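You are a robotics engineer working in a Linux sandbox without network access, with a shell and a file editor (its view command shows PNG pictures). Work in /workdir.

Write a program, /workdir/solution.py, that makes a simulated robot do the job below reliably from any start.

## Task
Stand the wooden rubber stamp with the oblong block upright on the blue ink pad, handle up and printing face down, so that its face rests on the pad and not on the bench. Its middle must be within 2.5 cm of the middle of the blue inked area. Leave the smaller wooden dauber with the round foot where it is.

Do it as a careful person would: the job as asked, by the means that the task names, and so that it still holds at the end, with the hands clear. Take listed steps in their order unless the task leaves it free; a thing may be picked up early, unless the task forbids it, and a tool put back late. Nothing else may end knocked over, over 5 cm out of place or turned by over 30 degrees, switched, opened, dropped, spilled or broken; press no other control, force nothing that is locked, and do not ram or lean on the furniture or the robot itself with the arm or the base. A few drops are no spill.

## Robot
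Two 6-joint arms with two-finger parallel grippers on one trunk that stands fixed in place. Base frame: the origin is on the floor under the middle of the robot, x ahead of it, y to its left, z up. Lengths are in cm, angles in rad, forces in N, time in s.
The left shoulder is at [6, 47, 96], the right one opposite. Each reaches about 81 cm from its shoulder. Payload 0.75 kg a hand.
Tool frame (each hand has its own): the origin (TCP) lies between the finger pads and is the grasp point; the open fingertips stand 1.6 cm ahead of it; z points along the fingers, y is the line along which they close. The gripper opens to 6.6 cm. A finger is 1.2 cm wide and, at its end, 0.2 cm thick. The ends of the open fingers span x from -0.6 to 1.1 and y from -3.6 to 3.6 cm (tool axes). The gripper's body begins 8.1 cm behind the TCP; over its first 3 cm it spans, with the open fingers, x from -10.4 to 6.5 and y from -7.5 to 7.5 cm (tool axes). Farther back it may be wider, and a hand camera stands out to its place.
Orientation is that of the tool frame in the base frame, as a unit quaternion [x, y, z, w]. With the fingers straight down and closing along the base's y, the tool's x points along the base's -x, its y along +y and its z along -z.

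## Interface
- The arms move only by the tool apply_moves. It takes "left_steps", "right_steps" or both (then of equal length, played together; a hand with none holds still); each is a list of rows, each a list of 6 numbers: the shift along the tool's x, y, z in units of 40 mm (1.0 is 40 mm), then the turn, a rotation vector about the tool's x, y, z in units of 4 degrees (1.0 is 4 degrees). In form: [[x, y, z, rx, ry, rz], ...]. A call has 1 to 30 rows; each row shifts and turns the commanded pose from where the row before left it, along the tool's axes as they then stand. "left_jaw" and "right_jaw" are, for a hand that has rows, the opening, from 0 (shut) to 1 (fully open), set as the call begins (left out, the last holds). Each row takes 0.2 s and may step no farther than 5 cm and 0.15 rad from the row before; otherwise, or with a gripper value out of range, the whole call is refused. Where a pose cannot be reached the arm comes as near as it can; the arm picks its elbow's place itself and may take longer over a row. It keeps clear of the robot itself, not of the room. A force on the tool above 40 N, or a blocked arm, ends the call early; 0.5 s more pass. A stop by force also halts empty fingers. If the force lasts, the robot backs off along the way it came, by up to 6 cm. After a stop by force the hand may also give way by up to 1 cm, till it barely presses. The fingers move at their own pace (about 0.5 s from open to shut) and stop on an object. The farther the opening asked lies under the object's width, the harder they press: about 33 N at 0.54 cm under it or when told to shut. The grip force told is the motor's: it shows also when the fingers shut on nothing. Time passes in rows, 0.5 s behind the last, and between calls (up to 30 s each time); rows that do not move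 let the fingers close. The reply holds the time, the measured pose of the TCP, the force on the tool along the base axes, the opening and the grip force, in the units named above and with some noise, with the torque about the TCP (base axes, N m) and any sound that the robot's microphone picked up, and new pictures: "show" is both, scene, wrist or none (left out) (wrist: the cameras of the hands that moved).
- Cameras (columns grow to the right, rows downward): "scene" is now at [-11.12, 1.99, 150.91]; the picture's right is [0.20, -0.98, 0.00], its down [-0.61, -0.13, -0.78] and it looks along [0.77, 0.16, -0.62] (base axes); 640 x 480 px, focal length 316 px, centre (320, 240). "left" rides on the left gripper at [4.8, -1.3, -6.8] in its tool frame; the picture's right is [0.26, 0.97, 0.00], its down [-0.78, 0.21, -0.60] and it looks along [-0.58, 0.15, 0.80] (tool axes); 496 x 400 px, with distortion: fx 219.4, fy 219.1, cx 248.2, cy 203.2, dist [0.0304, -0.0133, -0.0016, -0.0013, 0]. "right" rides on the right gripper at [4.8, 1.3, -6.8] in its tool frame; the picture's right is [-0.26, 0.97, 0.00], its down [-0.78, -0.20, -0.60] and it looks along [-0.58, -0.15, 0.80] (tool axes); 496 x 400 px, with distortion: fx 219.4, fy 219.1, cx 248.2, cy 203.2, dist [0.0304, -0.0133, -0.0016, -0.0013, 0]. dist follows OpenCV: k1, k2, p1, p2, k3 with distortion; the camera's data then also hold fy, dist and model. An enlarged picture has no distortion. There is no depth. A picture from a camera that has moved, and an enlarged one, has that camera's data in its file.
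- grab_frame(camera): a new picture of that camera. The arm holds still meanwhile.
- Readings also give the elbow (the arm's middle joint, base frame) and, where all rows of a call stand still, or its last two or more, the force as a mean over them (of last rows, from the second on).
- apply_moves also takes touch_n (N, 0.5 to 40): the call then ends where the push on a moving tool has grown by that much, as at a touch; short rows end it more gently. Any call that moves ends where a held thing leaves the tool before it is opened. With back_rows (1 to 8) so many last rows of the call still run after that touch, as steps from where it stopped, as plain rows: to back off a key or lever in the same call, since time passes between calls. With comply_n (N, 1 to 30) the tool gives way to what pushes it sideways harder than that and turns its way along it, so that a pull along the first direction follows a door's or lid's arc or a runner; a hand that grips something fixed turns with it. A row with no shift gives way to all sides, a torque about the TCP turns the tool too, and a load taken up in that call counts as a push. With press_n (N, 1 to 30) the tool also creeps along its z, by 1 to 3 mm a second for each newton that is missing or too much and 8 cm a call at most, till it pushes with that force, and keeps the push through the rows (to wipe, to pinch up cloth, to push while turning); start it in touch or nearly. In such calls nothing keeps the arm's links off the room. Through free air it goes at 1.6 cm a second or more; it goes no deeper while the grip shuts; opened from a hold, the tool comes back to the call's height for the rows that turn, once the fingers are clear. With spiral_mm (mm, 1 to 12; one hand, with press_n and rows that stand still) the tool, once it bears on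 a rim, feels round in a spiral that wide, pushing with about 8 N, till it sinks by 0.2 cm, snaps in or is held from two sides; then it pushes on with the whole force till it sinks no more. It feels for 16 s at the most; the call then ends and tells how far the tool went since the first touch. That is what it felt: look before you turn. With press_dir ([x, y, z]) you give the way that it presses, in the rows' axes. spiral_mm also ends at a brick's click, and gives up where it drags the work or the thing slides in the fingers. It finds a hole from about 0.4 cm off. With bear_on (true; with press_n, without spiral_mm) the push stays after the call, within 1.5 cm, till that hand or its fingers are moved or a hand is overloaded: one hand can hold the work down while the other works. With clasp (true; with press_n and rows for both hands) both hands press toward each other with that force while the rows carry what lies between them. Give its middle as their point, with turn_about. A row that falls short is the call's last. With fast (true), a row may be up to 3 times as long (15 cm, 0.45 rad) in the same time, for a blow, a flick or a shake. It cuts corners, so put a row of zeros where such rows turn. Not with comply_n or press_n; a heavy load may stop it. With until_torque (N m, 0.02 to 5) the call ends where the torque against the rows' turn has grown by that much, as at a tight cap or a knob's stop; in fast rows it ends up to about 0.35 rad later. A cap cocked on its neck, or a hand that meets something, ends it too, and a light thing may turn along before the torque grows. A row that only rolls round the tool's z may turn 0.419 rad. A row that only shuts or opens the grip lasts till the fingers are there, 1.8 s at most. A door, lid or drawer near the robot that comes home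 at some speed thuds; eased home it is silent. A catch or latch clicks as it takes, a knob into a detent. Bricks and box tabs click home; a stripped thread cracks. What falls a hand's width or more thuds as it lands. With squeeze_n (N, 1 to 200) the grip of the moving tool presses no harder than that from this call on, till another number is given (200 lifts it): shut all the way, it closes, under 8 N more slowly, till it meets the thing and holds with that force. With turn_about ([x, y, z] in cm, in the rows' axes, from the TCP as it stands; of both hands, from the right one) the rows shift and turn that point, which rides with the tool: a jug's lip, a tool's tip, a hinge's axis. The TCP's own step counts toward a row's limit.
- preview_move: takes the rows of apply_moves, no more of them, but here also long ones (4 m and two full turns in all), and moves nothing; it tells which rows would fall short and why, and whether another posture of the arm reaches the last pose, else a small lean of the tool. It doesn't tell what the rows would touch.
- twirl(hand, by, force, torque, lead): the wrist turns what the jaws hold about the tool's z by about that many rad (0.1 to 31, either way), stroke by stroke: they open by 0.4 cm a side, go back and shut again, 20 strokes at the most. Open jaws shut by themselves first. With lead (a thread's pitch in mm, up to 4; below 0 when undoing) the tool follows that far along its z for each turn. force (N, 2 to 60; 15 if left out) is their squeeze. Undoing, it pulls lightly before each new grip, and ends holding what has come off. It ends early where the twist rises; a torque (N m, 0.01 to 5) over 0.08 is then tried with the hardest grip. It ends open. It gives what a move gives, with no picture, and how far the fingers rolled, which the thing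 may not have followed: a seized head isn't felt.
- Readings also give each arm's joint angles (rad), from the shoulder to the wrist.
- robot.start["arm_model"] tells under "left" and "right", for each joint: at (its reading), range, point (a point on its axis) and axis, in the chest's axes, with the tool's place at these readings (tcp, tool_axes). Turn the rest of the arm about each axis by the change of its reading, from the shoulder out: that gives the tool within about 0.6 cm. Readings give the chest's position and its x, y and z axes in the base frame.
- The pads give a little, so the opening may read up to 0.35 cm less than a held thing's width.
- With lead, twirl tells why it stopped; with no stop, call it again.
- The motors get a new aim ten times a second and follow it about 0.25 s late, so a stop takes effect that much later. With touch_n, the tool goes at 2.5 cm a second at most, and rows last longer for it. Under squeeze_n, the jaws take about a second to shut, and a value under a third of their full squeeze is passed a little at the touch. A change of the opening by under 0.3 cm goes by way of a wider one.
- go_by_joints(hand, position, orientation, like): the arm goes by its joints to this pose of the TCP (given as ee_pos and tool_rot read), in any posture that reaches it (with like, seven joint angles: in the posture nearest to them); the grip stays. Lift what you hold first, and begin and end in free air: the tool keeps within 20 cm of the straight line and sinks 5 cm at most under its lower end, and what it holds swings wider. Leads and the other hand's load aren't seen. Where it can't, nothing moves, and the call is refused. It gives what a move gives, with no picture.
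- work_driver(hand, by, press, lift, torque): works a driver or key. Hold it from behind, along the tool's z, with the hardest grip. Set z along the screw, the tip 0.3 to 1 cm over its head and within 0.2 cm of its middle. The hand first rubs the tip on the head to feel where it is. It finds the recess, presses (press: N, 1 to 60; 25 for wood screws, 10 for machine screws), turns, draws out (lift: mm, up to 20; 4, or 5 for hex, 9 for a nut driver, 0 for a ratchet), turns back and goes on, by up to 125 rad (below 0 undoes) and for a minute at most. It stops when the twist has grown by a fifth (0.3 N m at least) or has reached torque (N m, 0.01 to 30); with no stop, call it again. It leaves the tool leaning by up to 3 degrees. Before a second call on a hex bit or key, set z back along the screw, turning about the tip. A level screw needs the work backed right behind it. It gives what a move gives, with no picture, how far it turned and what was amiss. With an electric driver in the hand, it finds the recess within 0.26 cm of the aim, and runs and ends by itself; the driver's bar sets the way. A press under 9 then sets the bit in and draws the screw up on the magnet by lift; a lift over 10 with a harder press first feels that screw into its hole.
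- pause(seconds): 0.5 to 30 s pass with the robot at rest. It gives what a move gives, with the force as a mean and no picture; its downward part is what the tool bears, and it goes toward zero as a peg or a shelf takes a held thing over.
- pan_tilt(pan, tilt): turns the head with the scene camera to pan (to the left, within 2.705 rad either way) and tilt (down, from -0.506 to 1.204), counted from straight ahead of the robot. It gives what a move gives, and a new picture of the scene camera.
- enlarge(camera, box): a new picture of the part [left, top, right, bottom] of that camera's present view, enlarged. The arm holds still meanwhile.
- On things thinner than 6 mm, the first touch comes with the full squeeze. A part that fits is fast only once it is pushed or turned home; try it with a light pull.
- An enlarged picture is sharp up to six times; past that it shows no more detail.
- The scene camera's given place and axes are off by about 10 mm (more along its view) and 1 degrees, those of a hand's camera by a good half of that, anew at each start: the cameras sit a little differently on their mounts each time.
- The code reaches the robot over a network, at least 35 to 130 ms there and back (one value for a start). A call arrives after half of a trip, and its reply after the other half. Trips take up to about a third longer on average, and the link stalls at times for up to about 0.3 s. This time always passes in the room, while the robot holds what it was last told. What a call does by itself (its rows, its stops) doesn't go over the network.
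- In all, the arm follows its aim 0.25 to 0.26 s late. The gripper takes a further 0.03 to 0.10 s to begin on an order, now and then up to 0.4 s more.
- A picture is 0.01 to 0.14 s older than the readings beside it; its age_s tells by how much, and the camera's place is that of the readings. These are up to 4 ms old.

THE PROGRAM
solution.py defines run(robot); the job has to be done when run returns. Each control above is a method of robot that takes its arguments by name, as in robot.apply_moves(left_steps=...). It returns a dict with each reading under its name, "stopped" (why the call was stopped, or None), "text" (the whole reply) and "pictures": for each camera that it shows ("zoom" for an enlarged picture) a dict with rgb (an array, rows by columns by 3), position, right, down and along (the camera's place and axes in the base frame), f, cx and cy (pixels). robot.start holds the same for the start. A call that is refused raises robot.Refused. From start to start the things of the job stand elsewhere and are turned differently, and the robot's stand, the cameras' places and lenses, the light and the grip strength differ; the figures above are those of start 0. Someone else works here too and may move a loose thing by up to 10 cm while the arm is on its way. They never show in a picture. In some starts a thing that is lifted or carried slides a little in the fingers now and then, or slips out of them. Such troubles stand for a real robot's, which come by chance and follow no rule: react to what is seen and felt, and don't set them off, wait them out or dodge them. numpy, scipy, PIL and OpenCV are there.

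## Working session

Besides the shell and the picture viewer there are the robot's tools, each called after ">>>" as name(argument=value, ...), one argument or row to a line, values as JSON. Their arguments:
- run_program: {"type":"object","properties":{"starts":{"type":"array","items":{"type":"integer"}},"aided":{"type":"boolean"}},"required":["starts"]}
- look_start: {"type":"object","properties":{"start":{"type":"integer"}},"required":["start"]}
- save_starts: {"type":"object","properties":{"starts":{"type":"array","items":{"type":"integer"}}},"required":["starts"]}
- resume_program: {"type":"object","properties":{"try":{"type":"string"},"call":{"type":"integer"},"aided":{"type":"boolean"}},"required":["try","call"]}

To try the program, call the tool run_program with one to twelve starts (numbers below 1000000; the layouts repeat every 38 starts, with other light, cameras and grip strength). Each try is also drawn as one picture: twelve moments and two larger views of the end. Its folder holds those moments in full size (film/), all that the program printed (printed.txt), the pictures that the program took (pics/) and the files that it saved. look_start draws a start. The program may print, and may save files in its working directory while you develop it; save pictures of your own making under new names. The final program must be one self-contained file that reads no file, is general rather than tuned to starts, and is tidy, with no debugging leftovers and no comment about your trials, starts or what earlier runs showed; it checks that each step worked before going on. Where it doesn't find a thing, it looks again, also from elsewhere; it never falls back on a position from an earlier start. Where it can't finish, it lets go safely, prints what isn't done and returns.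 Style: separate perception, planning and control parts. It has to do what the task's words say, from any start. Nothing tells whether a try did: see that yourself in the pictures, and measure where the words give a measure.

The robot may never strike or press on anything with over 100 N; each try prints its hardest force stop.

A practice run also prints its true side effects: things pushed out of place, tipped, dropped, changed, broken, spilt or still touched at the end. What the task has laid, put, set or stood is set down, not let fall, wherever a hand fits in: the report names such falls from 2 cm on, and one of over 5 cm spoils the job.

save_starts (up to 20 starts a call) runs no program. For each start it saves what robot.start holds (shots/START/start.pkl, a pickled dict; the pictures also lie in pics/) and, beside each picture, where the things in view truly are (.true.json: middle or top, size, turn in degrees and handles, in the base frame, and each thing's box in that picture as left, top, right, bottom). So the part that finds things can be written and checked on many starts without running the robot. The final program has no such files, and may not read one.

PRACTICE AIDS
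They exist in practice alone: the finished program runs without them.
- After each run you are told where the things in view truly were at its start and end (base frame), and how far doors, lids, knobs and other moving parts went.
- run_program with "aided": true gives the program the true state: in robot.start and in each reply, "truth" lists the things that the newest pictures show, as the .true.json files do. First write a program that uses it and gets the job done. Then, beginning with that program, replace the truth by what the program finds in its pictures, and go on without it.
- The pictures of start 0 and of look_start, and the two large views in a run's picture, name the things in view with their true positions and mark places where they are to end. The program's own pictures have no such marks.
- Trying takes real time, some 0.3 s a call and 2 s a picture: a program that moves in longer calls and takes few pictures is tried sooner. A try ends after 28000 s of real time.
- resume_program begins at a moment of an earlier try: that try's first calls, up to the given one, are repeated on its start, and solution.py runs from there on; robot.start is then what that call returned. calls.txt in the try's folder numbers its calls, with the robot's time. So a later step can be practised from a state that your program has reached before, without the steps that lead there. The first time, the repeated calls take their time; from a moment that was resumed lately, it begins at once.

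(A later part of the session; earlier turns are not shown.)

```bash
cd /workdir && cat src/4_control.py
```

```text
# ======================================================================================
# Control
# ======================================================================================

# How far each joint comes to rest from its command, when it last moved down and up.
FRICTION_LAG = np.array([[0.003, 0.034, 0.002, 0.002, 0.012, 0.002],
                         [-0.003, -0.002, -0.012, -0.002, 0.002, -0.002]])
MILD_STOP = 45
EMPTY_OPENING = 0.8
LEAST_MATCH = 0.62
HOVER = (10.0, 1.0)  # back along the fingers and up
APPROACH = ((3.0, 2.0, 0.7), (0.8, 0.9, 0.45), (0.0, 0.0, 0.35))  # back, up and tolerance
MOST_ROUNDS, MOST_TOUCH_UPS = 14, 2


class Setback(Exception):
    """A step did not work out, so the bench has to be looked at anew."""


class PadMissed(Setback):
    """The hand did not see the pad where the head had seen it."""


class Arm:
    """Moves one arm through postures, making up for the friction in its joints."""

    def __init__(self, robot, side):
        self.robot, self.side = robot, side
        self.mirror = np.where([1, 0, 0, 1, 0, 1], -SIDES[side], 1)
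        self.read(robot.start)
        self.command, self.aim = self.reading, self.joints
        self.lag, self.way = FRICTION_LAG.copy(), np.zeros(6, int)
        self.slack = Slack()
        self.mount = inv(self.reading) @ camera_pose(robot.start["pictures"][side])

    def read(self, reply):
        self.reading = pose(Rotation.from_quat(reply[f"{self.side}_tool_rot"]).as_matrix(),
                            reply[f"{self.side}_ee_pos"])
        self.joints = np.delete(reply[f"{self.side}_joint angles"], 2) * self.mirror
        self.opening = reply[f"{self.side}_gripper_width"]
        if reply.get("stopped"):
            self.command, self.aim = self.reading, self.joints

    @property
    def tool(self):
        return self.slack.as_seen(self.reading)

    def anchor(self):
        """Tell the arm outright to stay where it is, so that the rows which follow start from a known pose."""
        aim = posture(self.side, self.reading) - FRICTION_LAG.mean(axis=0)
        tool = tool_pose(self.side, aim)
        with suppress(self.robot.Refused):
            reply = self.robot.go_by_joints(hand=self.side, position=tool[:3, 3].tolist(),
                                            orientation=Rotation.from_matrix(tool[:3, :3]).as_quat().tolist(),
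                                            like=np.insert(aim * self.mirror, 2, 0).tolist())
            self.command, self.aim = tool, aim
            self.read(reply)

    def send(self, aims, opening=None):
        """Lead the commanded joints through the aims; False if a mild force stop or a limit cut that short."""
        frames = [self.command]
        for aim in aims + aims[-1:]:
            frames += waypoints(frames[-1], tool_pose(self.side, aim), 4.5, 0.14)
        changes = [inv(before) @ after for before, after in zip(frames, frames[1:])]
        rows = [np.r_[change[:3, 3] / 4, rotvec_of(change[:3, :3]) / (4 * DEG)].tolist() for change in changes]
        jaw = {} if opening is None else {f"{self.side}_jaw": opening / FULL_OPENING}
        for first in range(0, len(rows), 30):
            try:
                reply = self.robot.apply_moves(**{f"{self.side}_steps": rows[first:first + 30]}, **jaw)
            except self.robot.Refused as refusal:
                self.command = frames[first]
                raise Setback(f"a move was refused ({refusal})") from refusal
            self.read(reply)
            if reply["stopped"]:
                self.anchor()
                force = re.search(r"limit at (\d+) N", reply["stopped"])
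                if force and int(force[1]) <= MILD_STOP:
                    return False
                raise Setback(reply["stopped"])
            short = re.search(r"out of reach.*?rows? (\d+)", reply["text"])
            if short:
                self.command = frames[first + int(short[1]) - 1]
                self.anchor()
                return False
        self.command, self.aim = frames[-1], aims[-1]
        return True

    def aims_for(self, postures):
        aims, last = [], self.joints
        for joints in postures:
            moves = np.abs(joints - last) > 0.001
            self.way, last = np.where(moves, joints > last, self.way), np.where(moves, joints, last)
            aims.append(joints - self.lag[self.way, range(6)])
        return aims

    def play(self, postures, opening=None):
        """Go through the postures. Near full stretch, friction alone trips the force stop,
        so the move goes on after a mild stop for as long as the arm gets anywhere."""
        stalls = 0
        for _ in range(25):
            before = self.joints
            if self.send(self.aims_for(postures), opening):
                self.lag[self.way, range(6)] = self.joints - self.aim
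                self.lag = np.clip(self.lag, FRICTION_LAG - 0.022, FRICTION_LAG + 0.022)
                return
            stalls = stalls + 1 if norm(self.joints - before) < 0.008 else 0
            if stalls > 3:
                break
            postures = postures[np.argmin(norm(postures - self.joints, axis=1)) + 1:] or postures[-1:]
        raise Setback("something holds the arm back")

    def glide(self, tool, step=0.6):
        self.play([posture(self.side, self.slack.as_read(frame)) for frame in waypoints(self.tool, tool, step, 0.06)])

    def rise(self, height):
        """Lift the hand by the shoulder, whose friction may swallow much of the first go."""
        top = self.reading[2, 3] + height
        for _ in range(3):
            self.play([raised(self.side, self.joints, lift) for lift in np.linspace(0, height, int(height) + 3)[1:]])
            height = top - self.reading[2, 3]
            if height < 0.7:
                return

    def creep(self, height):
        self.send([raised(self.side, self.aim, height * share) for share in (0.5, 1)])

    def set_opening(self, opening):
        if not any(self.send([self.aim] * 3, opening) for _ in range(3)):
            raise Setback("something holds the fingers back")

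    def look(self):
        """What the hand's camera sees, in the tool frame, with the fingers masked."""
        reply = self.robot.grab_frame(camera=self.side)
        view = View(reply["pictures"][self.side], self.mount)
        view.hide(finger_parts(self.opening, whole=True), np.eye(4), 0.1)
        return view

    def hold_high(self, azimuth, dip, position):
        """Swing the open hand to a pose well above the bench, given as for the left arm."""
        sign = SIDES[self.side]
        tool = pose(hand_rotation(sign * azimuth * DEG, dip * DEG), np.multiply(position, (1, sign, 1)))
        for _ in range(2):
            with suppress(Setback):
                self.play(sweep(self.side, self.joints, posture(self.side, tool)), FULL_OPENING)
                return

    def park(self):
        self.hold_high(-10, 70, (36, 48, 110))

    def calibrate(self):
        """Find how the camera sits on the hand, from the fingers against changing backgrounds."""
        views = [View(self.robot.start["pictures"][self.side], self.mount)]
        for azimuth, dip, x, y in ((-25, 78, 42, 32), (-10, 70, 38, 46), (-30, 85, 48, 26), (-5, 80, 48, 40),
                                   (0, 88, 50, 50), (-45, 75, 46, 20)):
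            self.hold_high(azimuth, dip, (x, y, 110))
            views.append(self.look())
            mount = calibrate_mount(views) if len(views) > 2 else None
            if mount is not None:
                self.mount = mount
                return


class Surveyor:
    """Finds the pad and the stamp with the head, or else from above with a hand."""

    def __init__(self, robot, arms):
        self.robot, self.arms = robot, arms

    def survey(self):
        for pan in (0.03, 0.45, -0.35):
            scene = self.study("scene", self.robot.pan_tilt(pan=pan, tilt=0.75))
            if scene:
                return scene
        for side, arm in self.arms.items():
            arm.hold_high(-20, 88, (48, 26, 112))
            scene = self.study(side, self.robot.grab_frame(camera=side))
            arm.park()
            if scene:
                return scene
        return None

    def study(self, camera, reply):
        picture = reply["pictures"][camera]
        lens = Lens(picture, camera_pose(picture))

        def enlarged(middle, share):
            half = lens.size * np.clip(share, 1 / 6, 1) / 2
            middle = np.clip(middle, half, lens.size - half)
            corners = [int(round(edge)) for edge in (*(middle - half), *(middle + half))]
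            return self.robot.enlarge(camera=camera, box=corners)["pictures"]["zoom"]

        def find(spots, locate):
            found = best([])
            for spot in spots:
                close = enlarged(lens.project(spot), 28 * lens.pixels_per_cm(spot) / lens.size[0])
                found = best([found, locate(View(close, lens.frame, wide.cast), spot)])
                if found.match > 0.8:
                    break
            return found.frame if found.match > LEAST_MATCH else None

        if camera == "scene":
            picture = side_by_side(*(enlarged(lens.size * (across, 0.5), 0.5) for across in (0.25, 0.75)))
        wide = View(picture, lens.frame)
        pad = find(candidate_spots(wide, wide.ink(), ROUGH_BENCH_HEIGHT + INK_HEIGHT, 4, 80), locate_pad)
        if pad is None:
            return None
        stamp = find(candidate_spots(wide, wide.wood(), pad[2, 3] + 0.5, 5, 50),
                     lambda view, spot: locate_stamp(view, spot, pad))
        if stamp is None:
            return None
        bench = BenchMap(wide, pad, stamp)
        return Scene(pad, bench.on_top(stamp, lens.frame[:3, 3]), bench)


class Transfer:
    """One leg: take the stamp, carry it and set it down, checking each step by sight and feel."""

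    def __init__(self, arms, planner, leg, failures):
        self.arms, self.planner, self.scene, self.leg, self.failures = arms, planner, planner.scene, leg, failures
        self.held = None

    @property
    def arm(self):
        return self.arms[self.leg.side]

    def carry_out(self, pad_confirmed):
        self.hover()
        self.approach()
        self.take()
        self.set_down(self.carry(pad_confirmed))
        self.let_go()

    def grasp_pose(self, back, up):
        tool = self.scene.stamp @ self.leg.grasp.tool
        return shifted(tool, up * Z - back * tool[:3, 2])

    def sight(self, view, shape, mask, frame, anchor, shift, trust):
        """Correct the arm's slack from a thing in the hand's view; False if it isn't where it was."""
        guess = inv(self.arm.tool) @ frame
        seen = track(view, shape, mask, guess, shift, 0.035 * shift)
        jump = norm(placed(seen.frame, anchor) - placed(guess, anchor))
        twist = norm(rotvec_of(seen.frame[:3, :3] @ guess[:3, :3].T))
        if seen.match < LEAST_MATCH or jump > 1.8 * shift or twist > (16 + 6 * len(self.failures)) * DEG:
            return False
        self.arm.slack.learn(self.arm.reading, frame, seen.frame, anchor, trust)
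        return True

    def sight_stamp(self, shift, trust):
        view = self.arm.look()
        if shift < 2:
            hide_case(view, *(inv(self.arm.tool) @ frame for frame in (self.scene.pad, self.scene.stamp)))
        if not self.sight(view, STAMP, view.wood(), self.scene.stamp, self.leg.grasp.pinch, shift, trust):
            raise Setback("the stamp is not where it was")

    def hover(self):
        """Look at the stamp from a hand's breadth away, and plan again with the slack so found."""
        for attempt in range(3):
            arm, hovering = self.arm, self.grasp_pose(*HOVER)
            arm.play(self.planner.route(arm.side, arm.joints, hovering), self.leg.grasp.opening)
            self.sight_stamp(3.2, 0.8)
            for other in self.arms.values():
                other.slack.borrow(arm.slack)
            if attempt < 2:
                self.leg = self.planner.next_leg(self.failures, arm.side) or self.leg
            if self.arm is not arm:
                arm.park()
            elif norm(self.grasp_pose(*HOVER)[:3, 3] - hovering[:3, 3]) < 4:
                return

    def approach(self):
        self.arm.set_opening(self.leg.grasp.opening)
        for back, up, tolerance in APPROACH:
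            target = self.grasp_pose(back, up)
            for attempt in range(4):
                self.arm.glide(target)
                self.sight_stamp(1.0 + 0.15 * back, 0.25 * up)
                miss = norm(self.arm.tool[:3, 3] - target[:3, 3])
                pinch = placed(inv(self.arm.tool) @ self.scene.stamp, self.leg.grasp.pinch)
                if miss < tolerance or (attempt and between_pads(pinch)):
                    break
            else:
                if miss > 2.5 * tolerance:
                    raise Setback("the hand does not get to the stamp")

    def take(self):
        self.arm.set_opening(0)
        if abs(self.arm.opening - self.leg.grasp.width + 0.15) > 0.55:
            raise Setback("the fingers missed the stamp")
        self.held = inv(self.leg.grasp.grip)
        self.arm.rise(HEADWAY)

    def check_hold(self):
        """Measure how the stamp sits in the fingers; gives the view with the stamp masked."""
        view = self.arm.look()
        if self.arm.opening < EMPTY_OPENING:
            raise Setback("the stamp slipped out of the fingers")
        seen = track_held(view, self.held, self.leg.grasp.pinch)
        if seen.match < LEAST_MATCH:
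            raise Setback("the stamp sits oddly in the fingers")
        self.held = seen.frame
        view.hide(STAMP.parts, self.held, 0.3)
        return view

    def haul(self, tool):
        """Carry the stamp a stretch toward the tool pose; True if that was the whole way."""
        route = self.planner.route(self.leg.side, self.arm.joints, tool, self.held)
        stretch = self.planner.safe_stretch(self.leg.side, route)
        self.arm.play(stretch)
        return len(stretch) == len(route)

    def carry(self, pad_confirmed):
        """Bring the stamp over its place, till it hangs there as it is to rest; gives the tool's pose at rest."""
        placement, arrivals = None, 0
        pad_seen = lean(self.scene.stamp) < 20 * DEG and self.scene.offset < 7  # Then the stamp marked its place.
        for _ in range(40):
            view = self.check_hold()
            if arrivals and placement.on_pad and not pad_seen:
                if not (self.sight(view, INK, view.ink(), self.scene.pad, np.zeros(3), 2.5, 0.7) or pad_confirmed):
                    raise PadMissed("the hand does not see the pad where it was")
                pad_seen, arrivals = True, 0
            placement = self.planner.placement_as_held(self.leg, self.held, placement and placement.tool)
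            if placement is None:
                raise Setback("no place is within reach with this hold")
            target = shifted(placement.tool, 2.5 * Z)
            if placement.on_pad and not pad_seen:
                target = self.planner.pad_viewpoint(self.leg.side, placement, view)
            elif len(waypoints(self.arm.tool, target, 0.5 + 0.3 * arrivals, (4 + arrivals) * DEG)) == 1:
                return placement.tool
            arrivals = arrivals + 1 if self.haul(target) else 0
        raise Setback("the stamp does not get to its place")

    def set_down(self, tool):
        for height in (1.7, 1.1):
            self.arm.glide(shifted(tool, height * Z), 0.3)
        self.touch_down(tool[2, 3])

    def touch_down(self, height):
        """Sink in small steps till the stamp bears, which is expected with the tool at the height.

        A free hand hangs below its command. One that is borne stops following, and the command passes it.
        """
        arm, shortfall = self.arm, 0.0
        for _ in range(30):
            before, sag = arm.tool[2, 3], arm.command[2, 3] - arm.reading[2, 3]
            if (shortfall > 0.45 and sag < -0.2) or before < height - 2.5:
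                break
            arm.creep(-max(0.3, 0.6 * (sag - 0.6)))
            shortfall = np.clip(shortfall + 0.26 - (before - arm.tool[2, 3]), 0, 0.5)
        arm.creep(0.8)

    def let_go(self):
        arm = self.arm
        upright = self.held is not None and lean(arm.tool @ self.held) < 40 * DEG
        arm.set_opening(FULL_OPENING if upright else self.leg.grasp.opening)
        self.held = None
        arm.rise(2.5)
        arm.glide(shifted(arm.tool, 4 * Z - 4 * arm.tool[:3, 2]), 1.2)

    def break_off(self):
        """Put down what is held, on a bare spot if one is in reach, and lift the hand clear."""
        arm, grasp = self.arm, self.leg.grasp
        if self.held is not None and arm.opening > EMPTY_OPENING:
            spot = self.planner.placement(arm.side, grasp.grip, grasp.width, arm.tool, on_pad=(False,))
            with suppress(Setback):
                arm.rise(1.5)
                if spot:
                    arm.play(self.planner.route(arm.side, arm.joints, self.at_rest(spot.tool, 2.5), self.held))
            with suppress(Setback):
                self.set_down(self.at_rest(arm.tool))
        for _ in range(3):
            with suppress(Setback):
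                self.let_go()
                return

    def at_rest(self, tool, air=0.0):
        """The tool pose, raised or lowered till the held stamp has so much air under it."""
        air -= self.planner.clearance(placed(tool @ self.held, STAMP_POINTS), self.scene.bench.heights)
        return shifted(tool, air * Z)


def run(robot):
    arms = {side: Arm(robot, side) for side in SIDES}
    slacks = {side: arm.slack for side, arm in arms.items()}
    surveyor = Surveyor(robot, arms)
    for arm in arms.values():
        arm.anchor()
        arm.calibrate()
        arm.park()
    scene, failures, touch_ups, pad_confirmed = surveyor.survey(), [], 0, False
    for _ in range(MOST_ROUNDS):
        if scene is None or scene.done or (scene.standing and touch_ups == MOST_TOUCH_UPS):
            break
        touch_ups += scene.standing
        planner = Planner(scene, slacks)
        leg = planner.next_leg(failures)
        if leg is None:  # The head may have misjudged the distance, so let a hand go and look.
            for slack in slacks.values():
                slack.doubt = min(slack.doubt + 2, 8)
            continue
        transfer = Transfer(arms, planner, leg, failures)
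        try:
            transfer.carry_out(pad_confirmed)
        except Setback as setback:
            print(f"Starting over: {setback}.")
            transfer.break_off()
            pad_confirmed |= isinstance(setback, PadMissed)  # by the head, in the survey that follows
        transfer.arm.park()
        before, scene = scene, surveyor.survey()
        unmoved = scene and norm(placed(scene.stamp, KNOB) - placed(before.stamp, KNOB)) < 1.5
        failures = failures + [transfer.leg] if unmoved else []
    if scene is None:
        print("Not done: the stamp or the ink pad is nowhere to be seen.")
    elif scene.standing:
        print(f"Done: the stamp stands on the pad, {scene.offset:.1f} cm from the middle of the ink.")
    else:
        print("Not done: the stamp could not be stood on the middle of the ink pad.")
```

```bash
cd /workdir && cat tmp/ed.py && cat wrapper.py && cat tracer.py && cat brief.sh && cat res.py && cat tmp/lib.py && cat tmp/plans.py
```

```text
def edit(path,*pairs):
    s=open('/workdir/'+path).read()
    for a,b in zip(pairs[::2],pairs[1::2]):
        if isinstance(a,tuple):
            i=s.index(a[0]);j=s.index(a[1],i) if a[1] else len(s);s=s[:i]+b+s[j:]
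        else:
            assert s.count(a)==1,(s.count(a),a);s=s.replace(a,b)
    open('/workdir/'+path,'w').write(s)
G,P,PL,C='src/1_geometry.py','src/2_perception.py','src/3_planning.py','src/4_control.py'
import sys; sys.path.insert(0,'/workdir')
import tracer
def run(robot): tracer.run(robot)
"""dev only: wraps core with tracing"""
import pickle,time,functools,traceback,cv2,numpy as np
import core
from core import *
np.set_printoptions(precision=2,suppress=True,linewidth=200)
F=None;ST={'n':0,'truth':None,'k':0}
def T(*a): print(*a,file=F,flush=True)
def eul(t):
    z=t[:3,2];az=heading(z);dip=np.arcsin(-z[2]);r=rotvec_of(hand_rotation(az,dip).T@t[:3,:3])[2]
    return '%s az%.0f dip%.0f roll%.0f'%(t[:3,3],az/DEG,dip/DEG,r/DEG)
def sdesc(s): return 'mid %s yaw %.0f tilt %.0f roll %.0f'%(placed(s,STAMP_MIDDLE),nearest_rest(s)[1]/DEG,lean(s)/DEG,np.arcsin(s[2,0])/DEG)
class Log:
    def __init__(s,robot): s._r=robot;s.start=robot.start;s.Refused=robot.Refused;s.log=[('start',{},robot.start)]
    def __getattr__(s,n):
        f=getattr(s._r,n)
        def g(**kw):
            r=f(**kw);s.log.append((n,kw,r));ST['n']+=1
            if n=='apply_moves':
                sd='left' if 'left_steps' in kw else 'right'
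                extra=[l for l in r['text'].split('\n') if not l.startswith(('left_','right_','left joints allow','right joints allow','chest','clock','head'))]
                T('      #%d t%.1f %s rows%d p%s F%s w%.2f/%.0f'%(ST['n'],r['clock'],sd[0],len(kw[sd+'_steps']),r[sd+'_ee_pos'],np.round(r[sd+'_ft_force']).astype(int),r[sd+'_gripper_width'],r[sd+'_finger_force']),extra or '')
            if n=='go_by_joints': T('      #%d ANCHOR'%ST['n'],r['stopped'])
            for t in r.get('truth') or []:
                if t['name']=='rubber stamp':
                    d=(t['centre'],t['yaw'],t['tilt'],t['foot_top_z'][0])
                    if d!=ST['truth']: T('      TRUE stamp',*d);ST['truth']=d
                if t['name']=='ink pad' and 'top' in t and (t['top'],t['yaw'])!=ST.get('pad'): ST['pad']=(t['top'],t['yaw']);T('      TRUE pad',*ST['pad'])
            return r
        return g
def hook(owner,name,after=None,before=None):
    f=getattr(owner,name)
    @functools.wraps(f)
    def g(*a,**k):
        if before: before(*a,**k)
        t=time.process_time();r=f(*a,**k);ST['dt']=time.process_time()-t
        if after: after(r,*a,**k)
        return r
    setattr(owner,name,g)
def overlay(view,shape,frame,mask,guess=None):
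    im=np.clip(view.image[...,::-1],0,255).astype(np.uint8).copy()
    for m,c in ((view.hidden,(255,128,0)),(mask,(0,0,255)),(view.silhouette(shape,frame),(0,255,0))):
        b=border(m);im[b[:,1],b[:,0]]=c
    cv2.imwrite('ov_%03d%s.jpg'%(ST['n'],'' if shape is STAMP else 'p'),im)
def a_track(r,view,shape,mask,guess,*a,**k):
    if ST.get('inheld'): return
    p=KNOB if shape is STAMP else np.zeros(3)
    T('    track#%d %s match %.3f at %s jump %s twist %s'%(ST['n'],'stamp' if shape is STAMP else 'pad',r.match,placed(r.frame,p),placed(r.frame,p)-placed(guess,p),rotvec_of(r.frame[:3,:3]@guess[:3,:3].T)/DEG));overlay(view,shape,r.frame,mask)
def a_held(r,view,held,pinch):
    ST['inheld']=0
    T('    held#%d match %.3f pinch %s twist %s'%(ST['n'],r.match,placed(r.frame,pinch),rotvec_of(r.frame[:3,:3]@held[:3,:3].T)/DEG));overlay(view,STAMP,r.frame,view.wood())
def a_leg(r,self,*a,**k):
    if r is None: return T('  LEG none')
    p=self.placement(r.side,r.grasp.grip,r.grasp.width)
    T('  LEG %s %s cost %.1f (grasp %.1f) open %.1f %s -> %s %s [%.1fs]'%(r.side,'knob' if r.grasp.width>2 else 'block',r.cost,r.grasp.cost,r.grasp.opening,eul(self.scene.stamp@r.grasp.tool),'PAD' if p.on_pad else 'relay',eul(p.tool),ST['dt']))
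def install():
    hook(core,'track',a_track);hook(core,'track_held',a_held,lambda *a:ST.update(inheld=1))
    hook(core,'calibrate_mount',lambda r,v:T('  mount',None if r is None else r[:3,3]-v[0].frame[:3,3]))
    hook(core,'locate_pad',lambda r,v,s:T('  pad match %.3f'%r.match,r.frame[:3,3],'yaw %.0f'%(heading(r.frame[:3,0])/DEG)))
    hook(core,'locate_stamp',lambda r,v,s,p:(T('  STAMP match %.3f'%r.match,sdesc(r.frame)),overlay(v,STAMP,r.frame,v.wood())))
    hook(Planner,'__init__',lambda r,s,*a:T('  planner %d relays [%.1fs]'%(len(s.relays),ST['dt'])))
    hook(Planner,'next_leg',a_leg)
    hook(Slack,'learn',lambda r,s,*a:T('    slack',s.shift,rotvec_of(s.rotation)/DEG))
    hook(Planner,'placement_as_held',lambda r,s,*a:T('    placement',r and '%s cost %.1f %s; stamp %s'%('PAD' if r.on_pad else 'relay',r.cost,eul(r.tool),sdesc(r.tool@a[1]))))
    hook(Arm,'play',lambda r,s,p,*a,**k:T('        err',s.reading[:3,3]-tool_pose(s.side,p[-1])[:3,3],'dq',np.round((s.joints-p[-1])*1e3).astype(int),'way',s.way,'lag',np.round(s.lag[s.way,range(6)]*1e3).astype(int)))
    for n in ('hover','approach','take','carry','set_down','let_go','break_off'): hook(Transfer,n,before=lambda *a,n=n,**k:T('  --',n))
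    hook(Transfer,'touch_down',lambda r,s,h:T('    touched at %.2f'%(s.arm.tool[2,3]-h)))
    core.print=lambda *a:(print(*a),T('PRINT',*a))
def scramble(robot):
    """dev only: lose or misplace the stamp once, to exercise the recovery"""
    import os
    if not os.path.exists('/workdir/scramble.txt'): return
    rng=np.random.default_rng(int(abs(sum(robot.start['left_ee_pos']))*1000))
    mode=rng.choice(open('/workdir/scramble.txt').read().split());T('PRINT scramble',mode);left=[1]
    haul,carry,set_down=Transfer.haul,Transfer.carry,Transfer.set_down
    def drop(s):
        left.clear();s.arm.set_opening(4.5);s.arm.set_opening(0);raise Setback('TEST drop')
    def h(s,tool):
        if left and mode in('plate','way'):
            route=s.planner.route(s.leg.side,s.arm.joints,tool,s.held);b=s.scene.bench
            mids=np.array([placed(s.arm.slack.as_seen(tool_pose(s.leg.side,j))@s.held,STAMP_MIDDLE) for j in route])
            over=np.flatnonzero(b.at(cv2.erode(b.heights,disk(8)),mids)>b.level+3)
            k=rng.choice(over) if mode=='plate' and len(over) else int(rng.uniform(0.35,0.95)*len(route))
            s.arm.play(route[:k+1]);drop(s)
        return haul(s,tool)
    def sd(s,tool):
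        if left and lean(tool@s.held)<0.5:
            if mode=='pad': drop(s)
            left.clear();a=rng.uniform(0,6.28);tool=shifted(tool,s.scene.pad[:3,:3]@(2.6*np.cos(a),2.0*np.sin(a),0));s.arm.glide(shifted(tool,2.5*Z))
        set_down(s,tool)
    Transfer.haul,Transfer.set_down=h,sd
def run(robot):
    global F
    F=open('trace.txt','w');install();scramble(robot);robot=Log(robot)
    try: core.run(robot)
    except BaseException:
        T(traceback.format_exc());print('CRASH',traceback.format_exc().strip().split('\n')[-1])
    finally: pickle.dump(robot.log,open('log.pkl','wb'))
#!/bin/bash
for d in "$@"; do echo "== $d stops=$(grep -c 'stopped in' $d/trace.txt)"; grep -E 'LEG|PRINT|touched|Error|mount None|STAMP' $d/trace.txt | uniq | cut -c1-175; done
"""one line per run: true end state from the trace"""
import sys,re,numpy as np
for d in sys.argv[1:]:
    t=open(d+'/trace.txt').read();S=re.findall(r'TRUE stamp (\[.*\]) (\S+) (\S+) (\S+)',t);P=re.findall(r'TRUE pad (\[.*\]) (\S+)',t)
    s,p0,p1=(np.array(eval(x)) for x in (S[-1][0],P[0][0],P[-1][0]))
    print(d[5:],(re.findall(r'scramble (\w+)',t) or [''])[0],'off %.1f tilt %s foot %s | pad moved %.1f turned %.0f | legs %d'%(np.linalg.norm((s-p1)[:2]),S[-1][2],S[-1][3],np.linalg.norm(p1-p0),(float(P[-1][1])-float(P[0][1])+180)%360-180,t.count('-- take')),[x[:26] for x in re.findall(r'Starting over: (.*)',t)])
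import os
os.environ['OMP_NUM_THREADS']='1'
import sys,pickle,glob,numpy as np,cv2,time
sys.path.insert(0,'/workdir')
import core
from core import *
from tracer import eul,sdesc
np.set_printoptions(precision=2,suppress=True,linewidth=200)
class Fake:
    def __init__(s,log,k):
        s.pics=[];j=k+1
        while j<len(log) and log[j][0]=='enlarge': s.pics.append(log[j]);j+=1
    def enlarge(s,camera,box):
        k=np.argmin([np.abs(np.array(p[1]['box'])-box).sum() for p in s.pics]);return s.pics[k][2]
def scenes(d):
    log=pickle.load(open(d+'/log.pkl','rb'))
    for k,(n,kw,r) in enumerate(log):
        if n=='pan_tilt':
            tr=r.get('truth') or []
            yield k,Surveyor(Fake(log,k),None).study('scene',r),next((t for t in tr if t['name']=='rubber stamp'),None),next((t for t in tr if t['name']=='ink pad' and 'top' in t),None)
exec(open('/workdir/tmp/lib.py').read())
from multiprocessing import Pool
D={}
for d in sorted(glob.glob('runs/0*/log.pkl')): D[int(d.split('start')[1].split('/')[0])%38]=d[:-8]
def one(n):
    k,sc,ts,tp=next(scenes(D[n]));sl={s:Slack() for s in SIDES}
    for s in sl.values(): s.shift=np.array(tp['top'])-sc.pad[:3,3]+(0.6,-0.5,-0.5);s.doubt=0.3
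    pl=Planner(sc,sl);t=time.time();l=pl.next_leg();t=time.time()-t;g=l.grasp;p=pl.placement(l.side,g.grip,g.width);T=sc.stamp@g.tool;f,bd=hand_points(l.side,T,g.opening);b=sc.bench
    return '%2d %s %s cost %4.1f g %.1f op %.1f depth %.1f rise %.1f sq %2.0f shove %.2f gap %.1f tips %.1f body %.1f %s -> %s %.1fs'%(n,l.side[0],'knob ' if g.width>2 else 'block',l.cost,g.cost,g.opening,placed(inv(g.tool),g.pinch)[2],-g.pinch[1],norm(rotvec_of((inv(g.tool)@g.grip)[:3,:3]))/DEG,pl.shoving((T@inv(g.grip))[None])[0],gap_to_stamp(l.side,g.tool,g.opening),pl.clearance(f,b.heights),pl.clearance(bd,b.heights),eul(T).split(']')[1],'PAD' if p.on_pad else 'relay',t)
print(*Pool(2).map(one,sorted(D),1),sep='\n')
```

```bash
cd /workdir && ls runs | tail -20 && cat runs/022_start145*/printed.txt | cut -c1-220 | tail -60; ls runs/022_start145*/ | head -30
```

```text
019_start56
020_start56
021_start117
021_start126
021_start128
021_start130
021_start132
021_start133
021_start135
021_start141
021_start145
021_start146
021_start151
021_start173
022_start128
022_start130
022_start132
022_start145
022_start146
022_start35
Starting over: stopped in row 20 (left hand): the held thing left the tool; the commanded pose is now the measured one.
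Starting over: the stamp is not where it was.
Starting over: the hand does not get to the stamp.
Starting over: the stamp is not where it was.
Starting over: the stamp is not where it was.
Starting over: the stamp is not where it was.
Starting over: the stamp is not where it was.
Starting over: the stamp is not where it was.
Starting over: the stamp is not where it was.
Starting over: the stamp is not where it was.
Starting over: the stamp is not where it was.
Starting over: the stamp is not where it was.
Not done: the stamp could not be stood on the middle of the ink pad.
calls.txt
film
film.png
log.pkl
ov_017.jpg
ov_019.jpg
ov_022.jpg
ov_024.jpg
ov_026.jpg
ov_030.jpg
ov_032.jpg
ov_032p.jpg
ov_034.jpg
ov_055.jpg
ov_057.jpg
ov_060.jpg
ov_062.jpg
ov_064.jpg
ov_066.jpg
ov_068.jpg
ov_071.jpg
ov_082.jpg
ov_084.jpg
ov_094.jpg
ov_096.jpg
ov_099.jpg
ov_101.jpg
ov_103.jpg
ov_105.jpg
ov_107.jpg
```

```bash
cd /workdir && grep -vE '^      #|err ' runs/022_start145/trace.txt | cut -c1-200 | head -120
```

```text
      TRUE stamp [62.0, -3.7, 86.6] 0.0 89 84.9
      TRUE pad [68.7, 14.1, 86.4] 156.0
  mount [-1.27  0.64  1.23]
  mount [ 0.13  0.09 -0.39]
  pad match 0.978 [68.73 13.43 84.87] yaw 156
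  STAMP match 0.898 mid [62.07 -4.48 85.1 ] yaw -1 tilt 90 roll -0
  planner 2472 relays [1.3s]
  LEG left knob cost 5.7 (grasp 2.6) open 5.2 [61.93 -1.93 85.57] az-56 dip35 roll-0 -> PAD [68.26 13.31 91.32] az-4 dip43 roll129 [1.0s]
  -- hover
    track#19 stamp match 0.946 at [-1.78  1.56  9.6 ] jump [-1.56  1.5  -1.06] twist [-0.96 -1.35 -2.19]
    slack [1.1  0.73 1.74] [-1.43  0.18  1.65]
  LEG left knob cost 6.3 (grasp 2.2) open 5.2 [62.02 -2.07 85.45] az-56 dip35 roll-0 -> PAD [68.41 13.3  91.19] az-4 dip43 roll129 [0.9s]
  -- approach
    track#22 stamp match 0.962 at [ 1.57 -0.34  3.95] jump [ 0.12 -0.33 -0.48] twist [ 0.9   0.56 -2.74]
    slack [0.64 0.95 1.92] [-2.    1.48  2.06]
    track#24 stamp match 0.956 at [0.93 0.04 1.34] jump [-0.04 -0.08 -0.16] twist [-0.27  0.87 -1.71]
    slack [0.51 1.   2.05] [-2.    1.82  2.33]
    track#26 stamp match 0.910 at [ 0.35 -0.03  0.38] jump [ 0.03 -0.02 -0.08] twist [ 0.37  0.83 -0.85]
    slack [0.44 1.05 2.07] [-2.    1.82  2.33]
  -- take
      TRUE stamp [62.7, -4.0, 86.6] 12.0 90 84.9
      TRUE stamp [62.8, -4.1, 87.6] 13.0 91 85.9
      TRUE stamp [63.0, -4.3, 89.7] 13.0 92 87.9
  -- carry
    held#30 match 0.962 pinch [0.02 0.08 0.65] twist [-5.38  0.78 -6.55]
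    placement PAD cost 3.1 [68.24 13.56 91.5 ] az-9 dip47 roll139; stamp mid [68.73 13.43 88.77] yaw -64 tilt 0 roll -0
      TRUE stamp [62.1, 15.5, 96.9] -34.0 77 92.8
    held#32 match 0.946 pinch [-0.19  0.07  1.59] twist [ -7.44  96.7  -16.19]
    track#32 pad match 0.962 at [-0.05 -1.92 14.44] jump [-0.76  0.15 -0.25] twist [0.47 0.71 0.64]
    slack [-0.22  0.38  1.9 ] [-1.3   1.56  2.39]
    placement PAD cost 4.4 [68.2  14.8  91.74] az-68 dip32 roll27; stamp mid [68.73 13.43 88.77] yaw 26 tilt 0 roll 0
      TRUE stamp [67.7, 13.6, 91.7] 27.0 2 87.7
    held#34 match 0.941 pinch [-0.25  0.09  1.45] twist [-0.12  0.05  0.05]
    placement PAD cost 3.3 [68.25 14.72 91.61] az-68 dip32 roll27; stamp mid [68.73 13.43 88.77] yaw 26 tilt 0 roll -0
  -- set_down
      TRUE stamp [68.0, 13.5, 91.5] 27.0 1 87.5
      TRUE stamp [68.3, 13.4, 91.7] 27.0 2 87.7
      TRUE stamp [68.3, 13.5, 91.1] 27.0 1 87.1
      TRUE stamp [68.2, 13.5, 90.9] 27.0 1 87.0
      TRUE stamp [68.2, 13.5, 90.8] 27.0 1 86.9
      TRUE stamp [68.2, 13.4, 90.4] 27.0 2 86.5
      TRUE stamp [68.2, 13.4, 90.4] 27.0 2 86.4
      TRUE stamp [68.2, 13.3, 90.4] 27.0 2 86.4
    touched at 0.52
  -- let_go
  pad match 0.966 [68.69 13.41 84.9 ] yaw 156
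  STAMP match 0.925 mid [68.73 12.8  88.79] yaw 27 tilt 0 roll 0
  planner 2472 relays [1.3s]
  LEG left knob cost 1.6 (grasp 1.4) open 5.2 [68.59 12.84 91.42] az-16 dip32 roll-0 -> PAD [68.6  13.53 91.43] az-52 dip32 roll-0 [0.3s]
  -- hover
    track#57 stamp match 0.867 at [ 0.79 -0.11 11.6 ] jump [0.15 0.35 0.47] twist [-2.13  4.88 -2.87]
    slack [0.51 0.2  2.17] [-1.28  5.63  5.02]
  LEG left knob cost 2.0 (grasp 1.9) open 5.2 [68.54 12.86 91.39] az-16 dip23 roll-0 -> PAD [68.57 13.57 91.4 ] az-52 dip23 roll0 [0.2s]
  -- approach
    track#60 stamp match 0.928 at [2.47 1.17 3.72] jump [ 0.58  0.63 -0.35] twist [ 1.7  -1.84 -2.45]
    slack [0.14 1.08 1.77] [-2.94  5.1   4.8 ]
    track#62 stamp match 0.918 at [ 0.15 -0.17  3.33] jump [ 0.06 -0.16 -0.22] twist [0.34 0.9  1.09]
    slack [-0.11  1.    1.83] [-2.43  5.43  4.4 ]
    track#64 stamp match 0.930 at [ 1.82 -0.    4.14] jump [-0.04  0.06  0.13] twist [ 0.28 -1.09 -0.89]
    slack [0.01 1.05 1.78] [-3.01  5.02  4.49]
    track#66 stamp match 0.967 at [1.04 0.23 1.5 ] jump [ 0.11  0.1  -0.1 ] twist [ 2.05 -0.6   0.43]
    slack [-0.1   1.19  1.72] [-3.15  4.9   4.04]
    track#68 stamp match 0.954 at [0.23 0.11 0.21] jump [ 0.05  0.01 -0.08] twist [0.89 0.02 0.73]
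    slack [-0.19  1.23  1.71] [-3.15  4.9   4.04]
  -- take
      TRUE stamp [68.4, 13.2, 93.8] 27.0 3 89.7
  -- carry
    held#71 match 0.936 pinch [0.29 0.04 0.15] twist [-0.07 -0.07  0.18]
    placement PAD cost 0.0 [68.65 13.42 91.42] az-57 dip23 roll-0; stamp mid [68.69 13.41 88.8 ] yaw -14 tilt 0 roll 0
      TRUE stamp [78.6, 24.0, 87.2] -124.0 108 83.1
PRINT Starting over: stopped in row 20 (left hand): the held thing left the tool; the commanded pose is now the measured one.
  -- break_off
  -- let_go
  pad match 0.803 [68.79 13.44 84.82] yaw 156
  STAMP match 0.672 mid [78.84 23.31 85.77] yaw -39 tilt 109 roll -71
  planner 2367 relays [0.7s]
  LEG left knob cost 35.4 (grasp 18.3) open 3.8 [79.4  25.18 85.75] az-19 dip32 roll30 -> relay [64.81 31.54 85.76] az35 dip32 roll30 [0.3s]
  -- hover
    track#84 stamp match 0.607 at [-0.23  0.46 12.31] jump [-1.04  0.73  0.53] twist [-2.9   2.59  2.7 ]
PRINT Starting over: the stamp is not where it was.
  -- break_off
  -- let_go
  pad match 0.804 [68.78 13.43 84.83] yaw 156
  STAMP match 0.674 mid [78.82 23.3  85.79] yaw -39 tilt 109 roll -71
  planner 2391 relays [0.7s]
  LEG left knob cost 36.7 (grasp 18.3) open 3.8 [79.38 25.17 85.77] az-19 dip32 roll30 -> relay [64.81 31.54 85.77] az35 dip32 roll30 [0.3s]
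  -- hover
    track#96 stamp match 0.623 at [-0.81  0.53 12.01] jump [-1.03  0.69  0.43] twist [-2.94  1.92  2.83]
    slack [0.65 0.45 2.56] [0.21 4.07 5.05]
  LEG none
  -- approach
      TRUE stamp [78.8, 23.8, 87.3] -134.0 110 83.0
    track#99 stamp match 0.640 at [ 2.31 -0.75  5.39] jump [ 0.69 -0.21  0.22] twist [ 0.99 -0.02 -0.96]
    slack [0.56 0.72 1.87] [-0.34  4.48  4.96]
      TRUE stamp [78.7, 23.8, 87.2] -122.0 108 83.1
    track#101 stamp match 0.629 at [ 1.38 -0.96  4.99] jump [ 0.02 -0.07 -0.09] twist [-1.46 -2.92 -0.6 ]
    slack [0.34 0.75 1.78] [-1.09  3.01  5.07]
      TRUE stamp [80.0, 23.0, 87.2] -130.0 109 83.1
    track#103 stamp match 0.745 at [ 0.51 -0.77  3.6 ] jump [-0.96  0.09  1.  ] twist [ 1.56 -2.89  3.49]
    slack [ 1.44 -0.03  1.99] [-0.9   2.53  4.13]
      TRUE stamp [80.4, 22.8, 87.2] -133.0 108 83.1
    track#105 stamp match 0.769 at [-0.16  0.08  3.37] jump [-0.3   0.03  0.35] twist [ 2.32 -3.51  4.32]
    slack [ 1.83 -0.23  2.01] [-0.71  2.01  2.89]
      TRUE stamp [80.4, 22.8, 87.2] -132.0 109 83.1
    track#107 stamp match 0.761 at [-0.11  0.33  3.17] jump [-0.04  0.02  0.1 ] twist [ 2.25 -2.39  3.86]
    slack [ 1.94 -0.23  1.98] [-0.46  1.68  1.83]
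      TRUE stamp [80.5, 22.7, 87.2] -133.0 108 83.1
    track#109 stamp match 0.781 at [-0.02  0.11  3.25] jump [-0.09  0.01  0.1 ] twist [ 1.82 -1.83  2.75]
    slack [ 2.05 -0.27  2.  ] [-0.3   1.47  1.02]
PRINT Starting over: the hand does not get to the stamp.
  -- break_off
  -- let_go
      TRUE stamp [80.8, 22.5, 87.2] -134.0 108 83.1
  pad match 0.790 [68.86 13.45 84.76] yaw 156
  pad match 0.790 [68.84 13.44 84.78] yaw 156
  pad match 0.152 [84.35 54.46 84.33] yaw 126
  STAMP match 0.609 mid [80.84 21.8  85.73] yaw -49 tilt 109 roll -71
  pad match 0.800 [68.83 13.26 84.69] yaw 156
  pad match 0.797 [68.94 13.28 84.59] yaw 156
  pad match 0.146 [83.55 53.81 84.66] yaw 126
```

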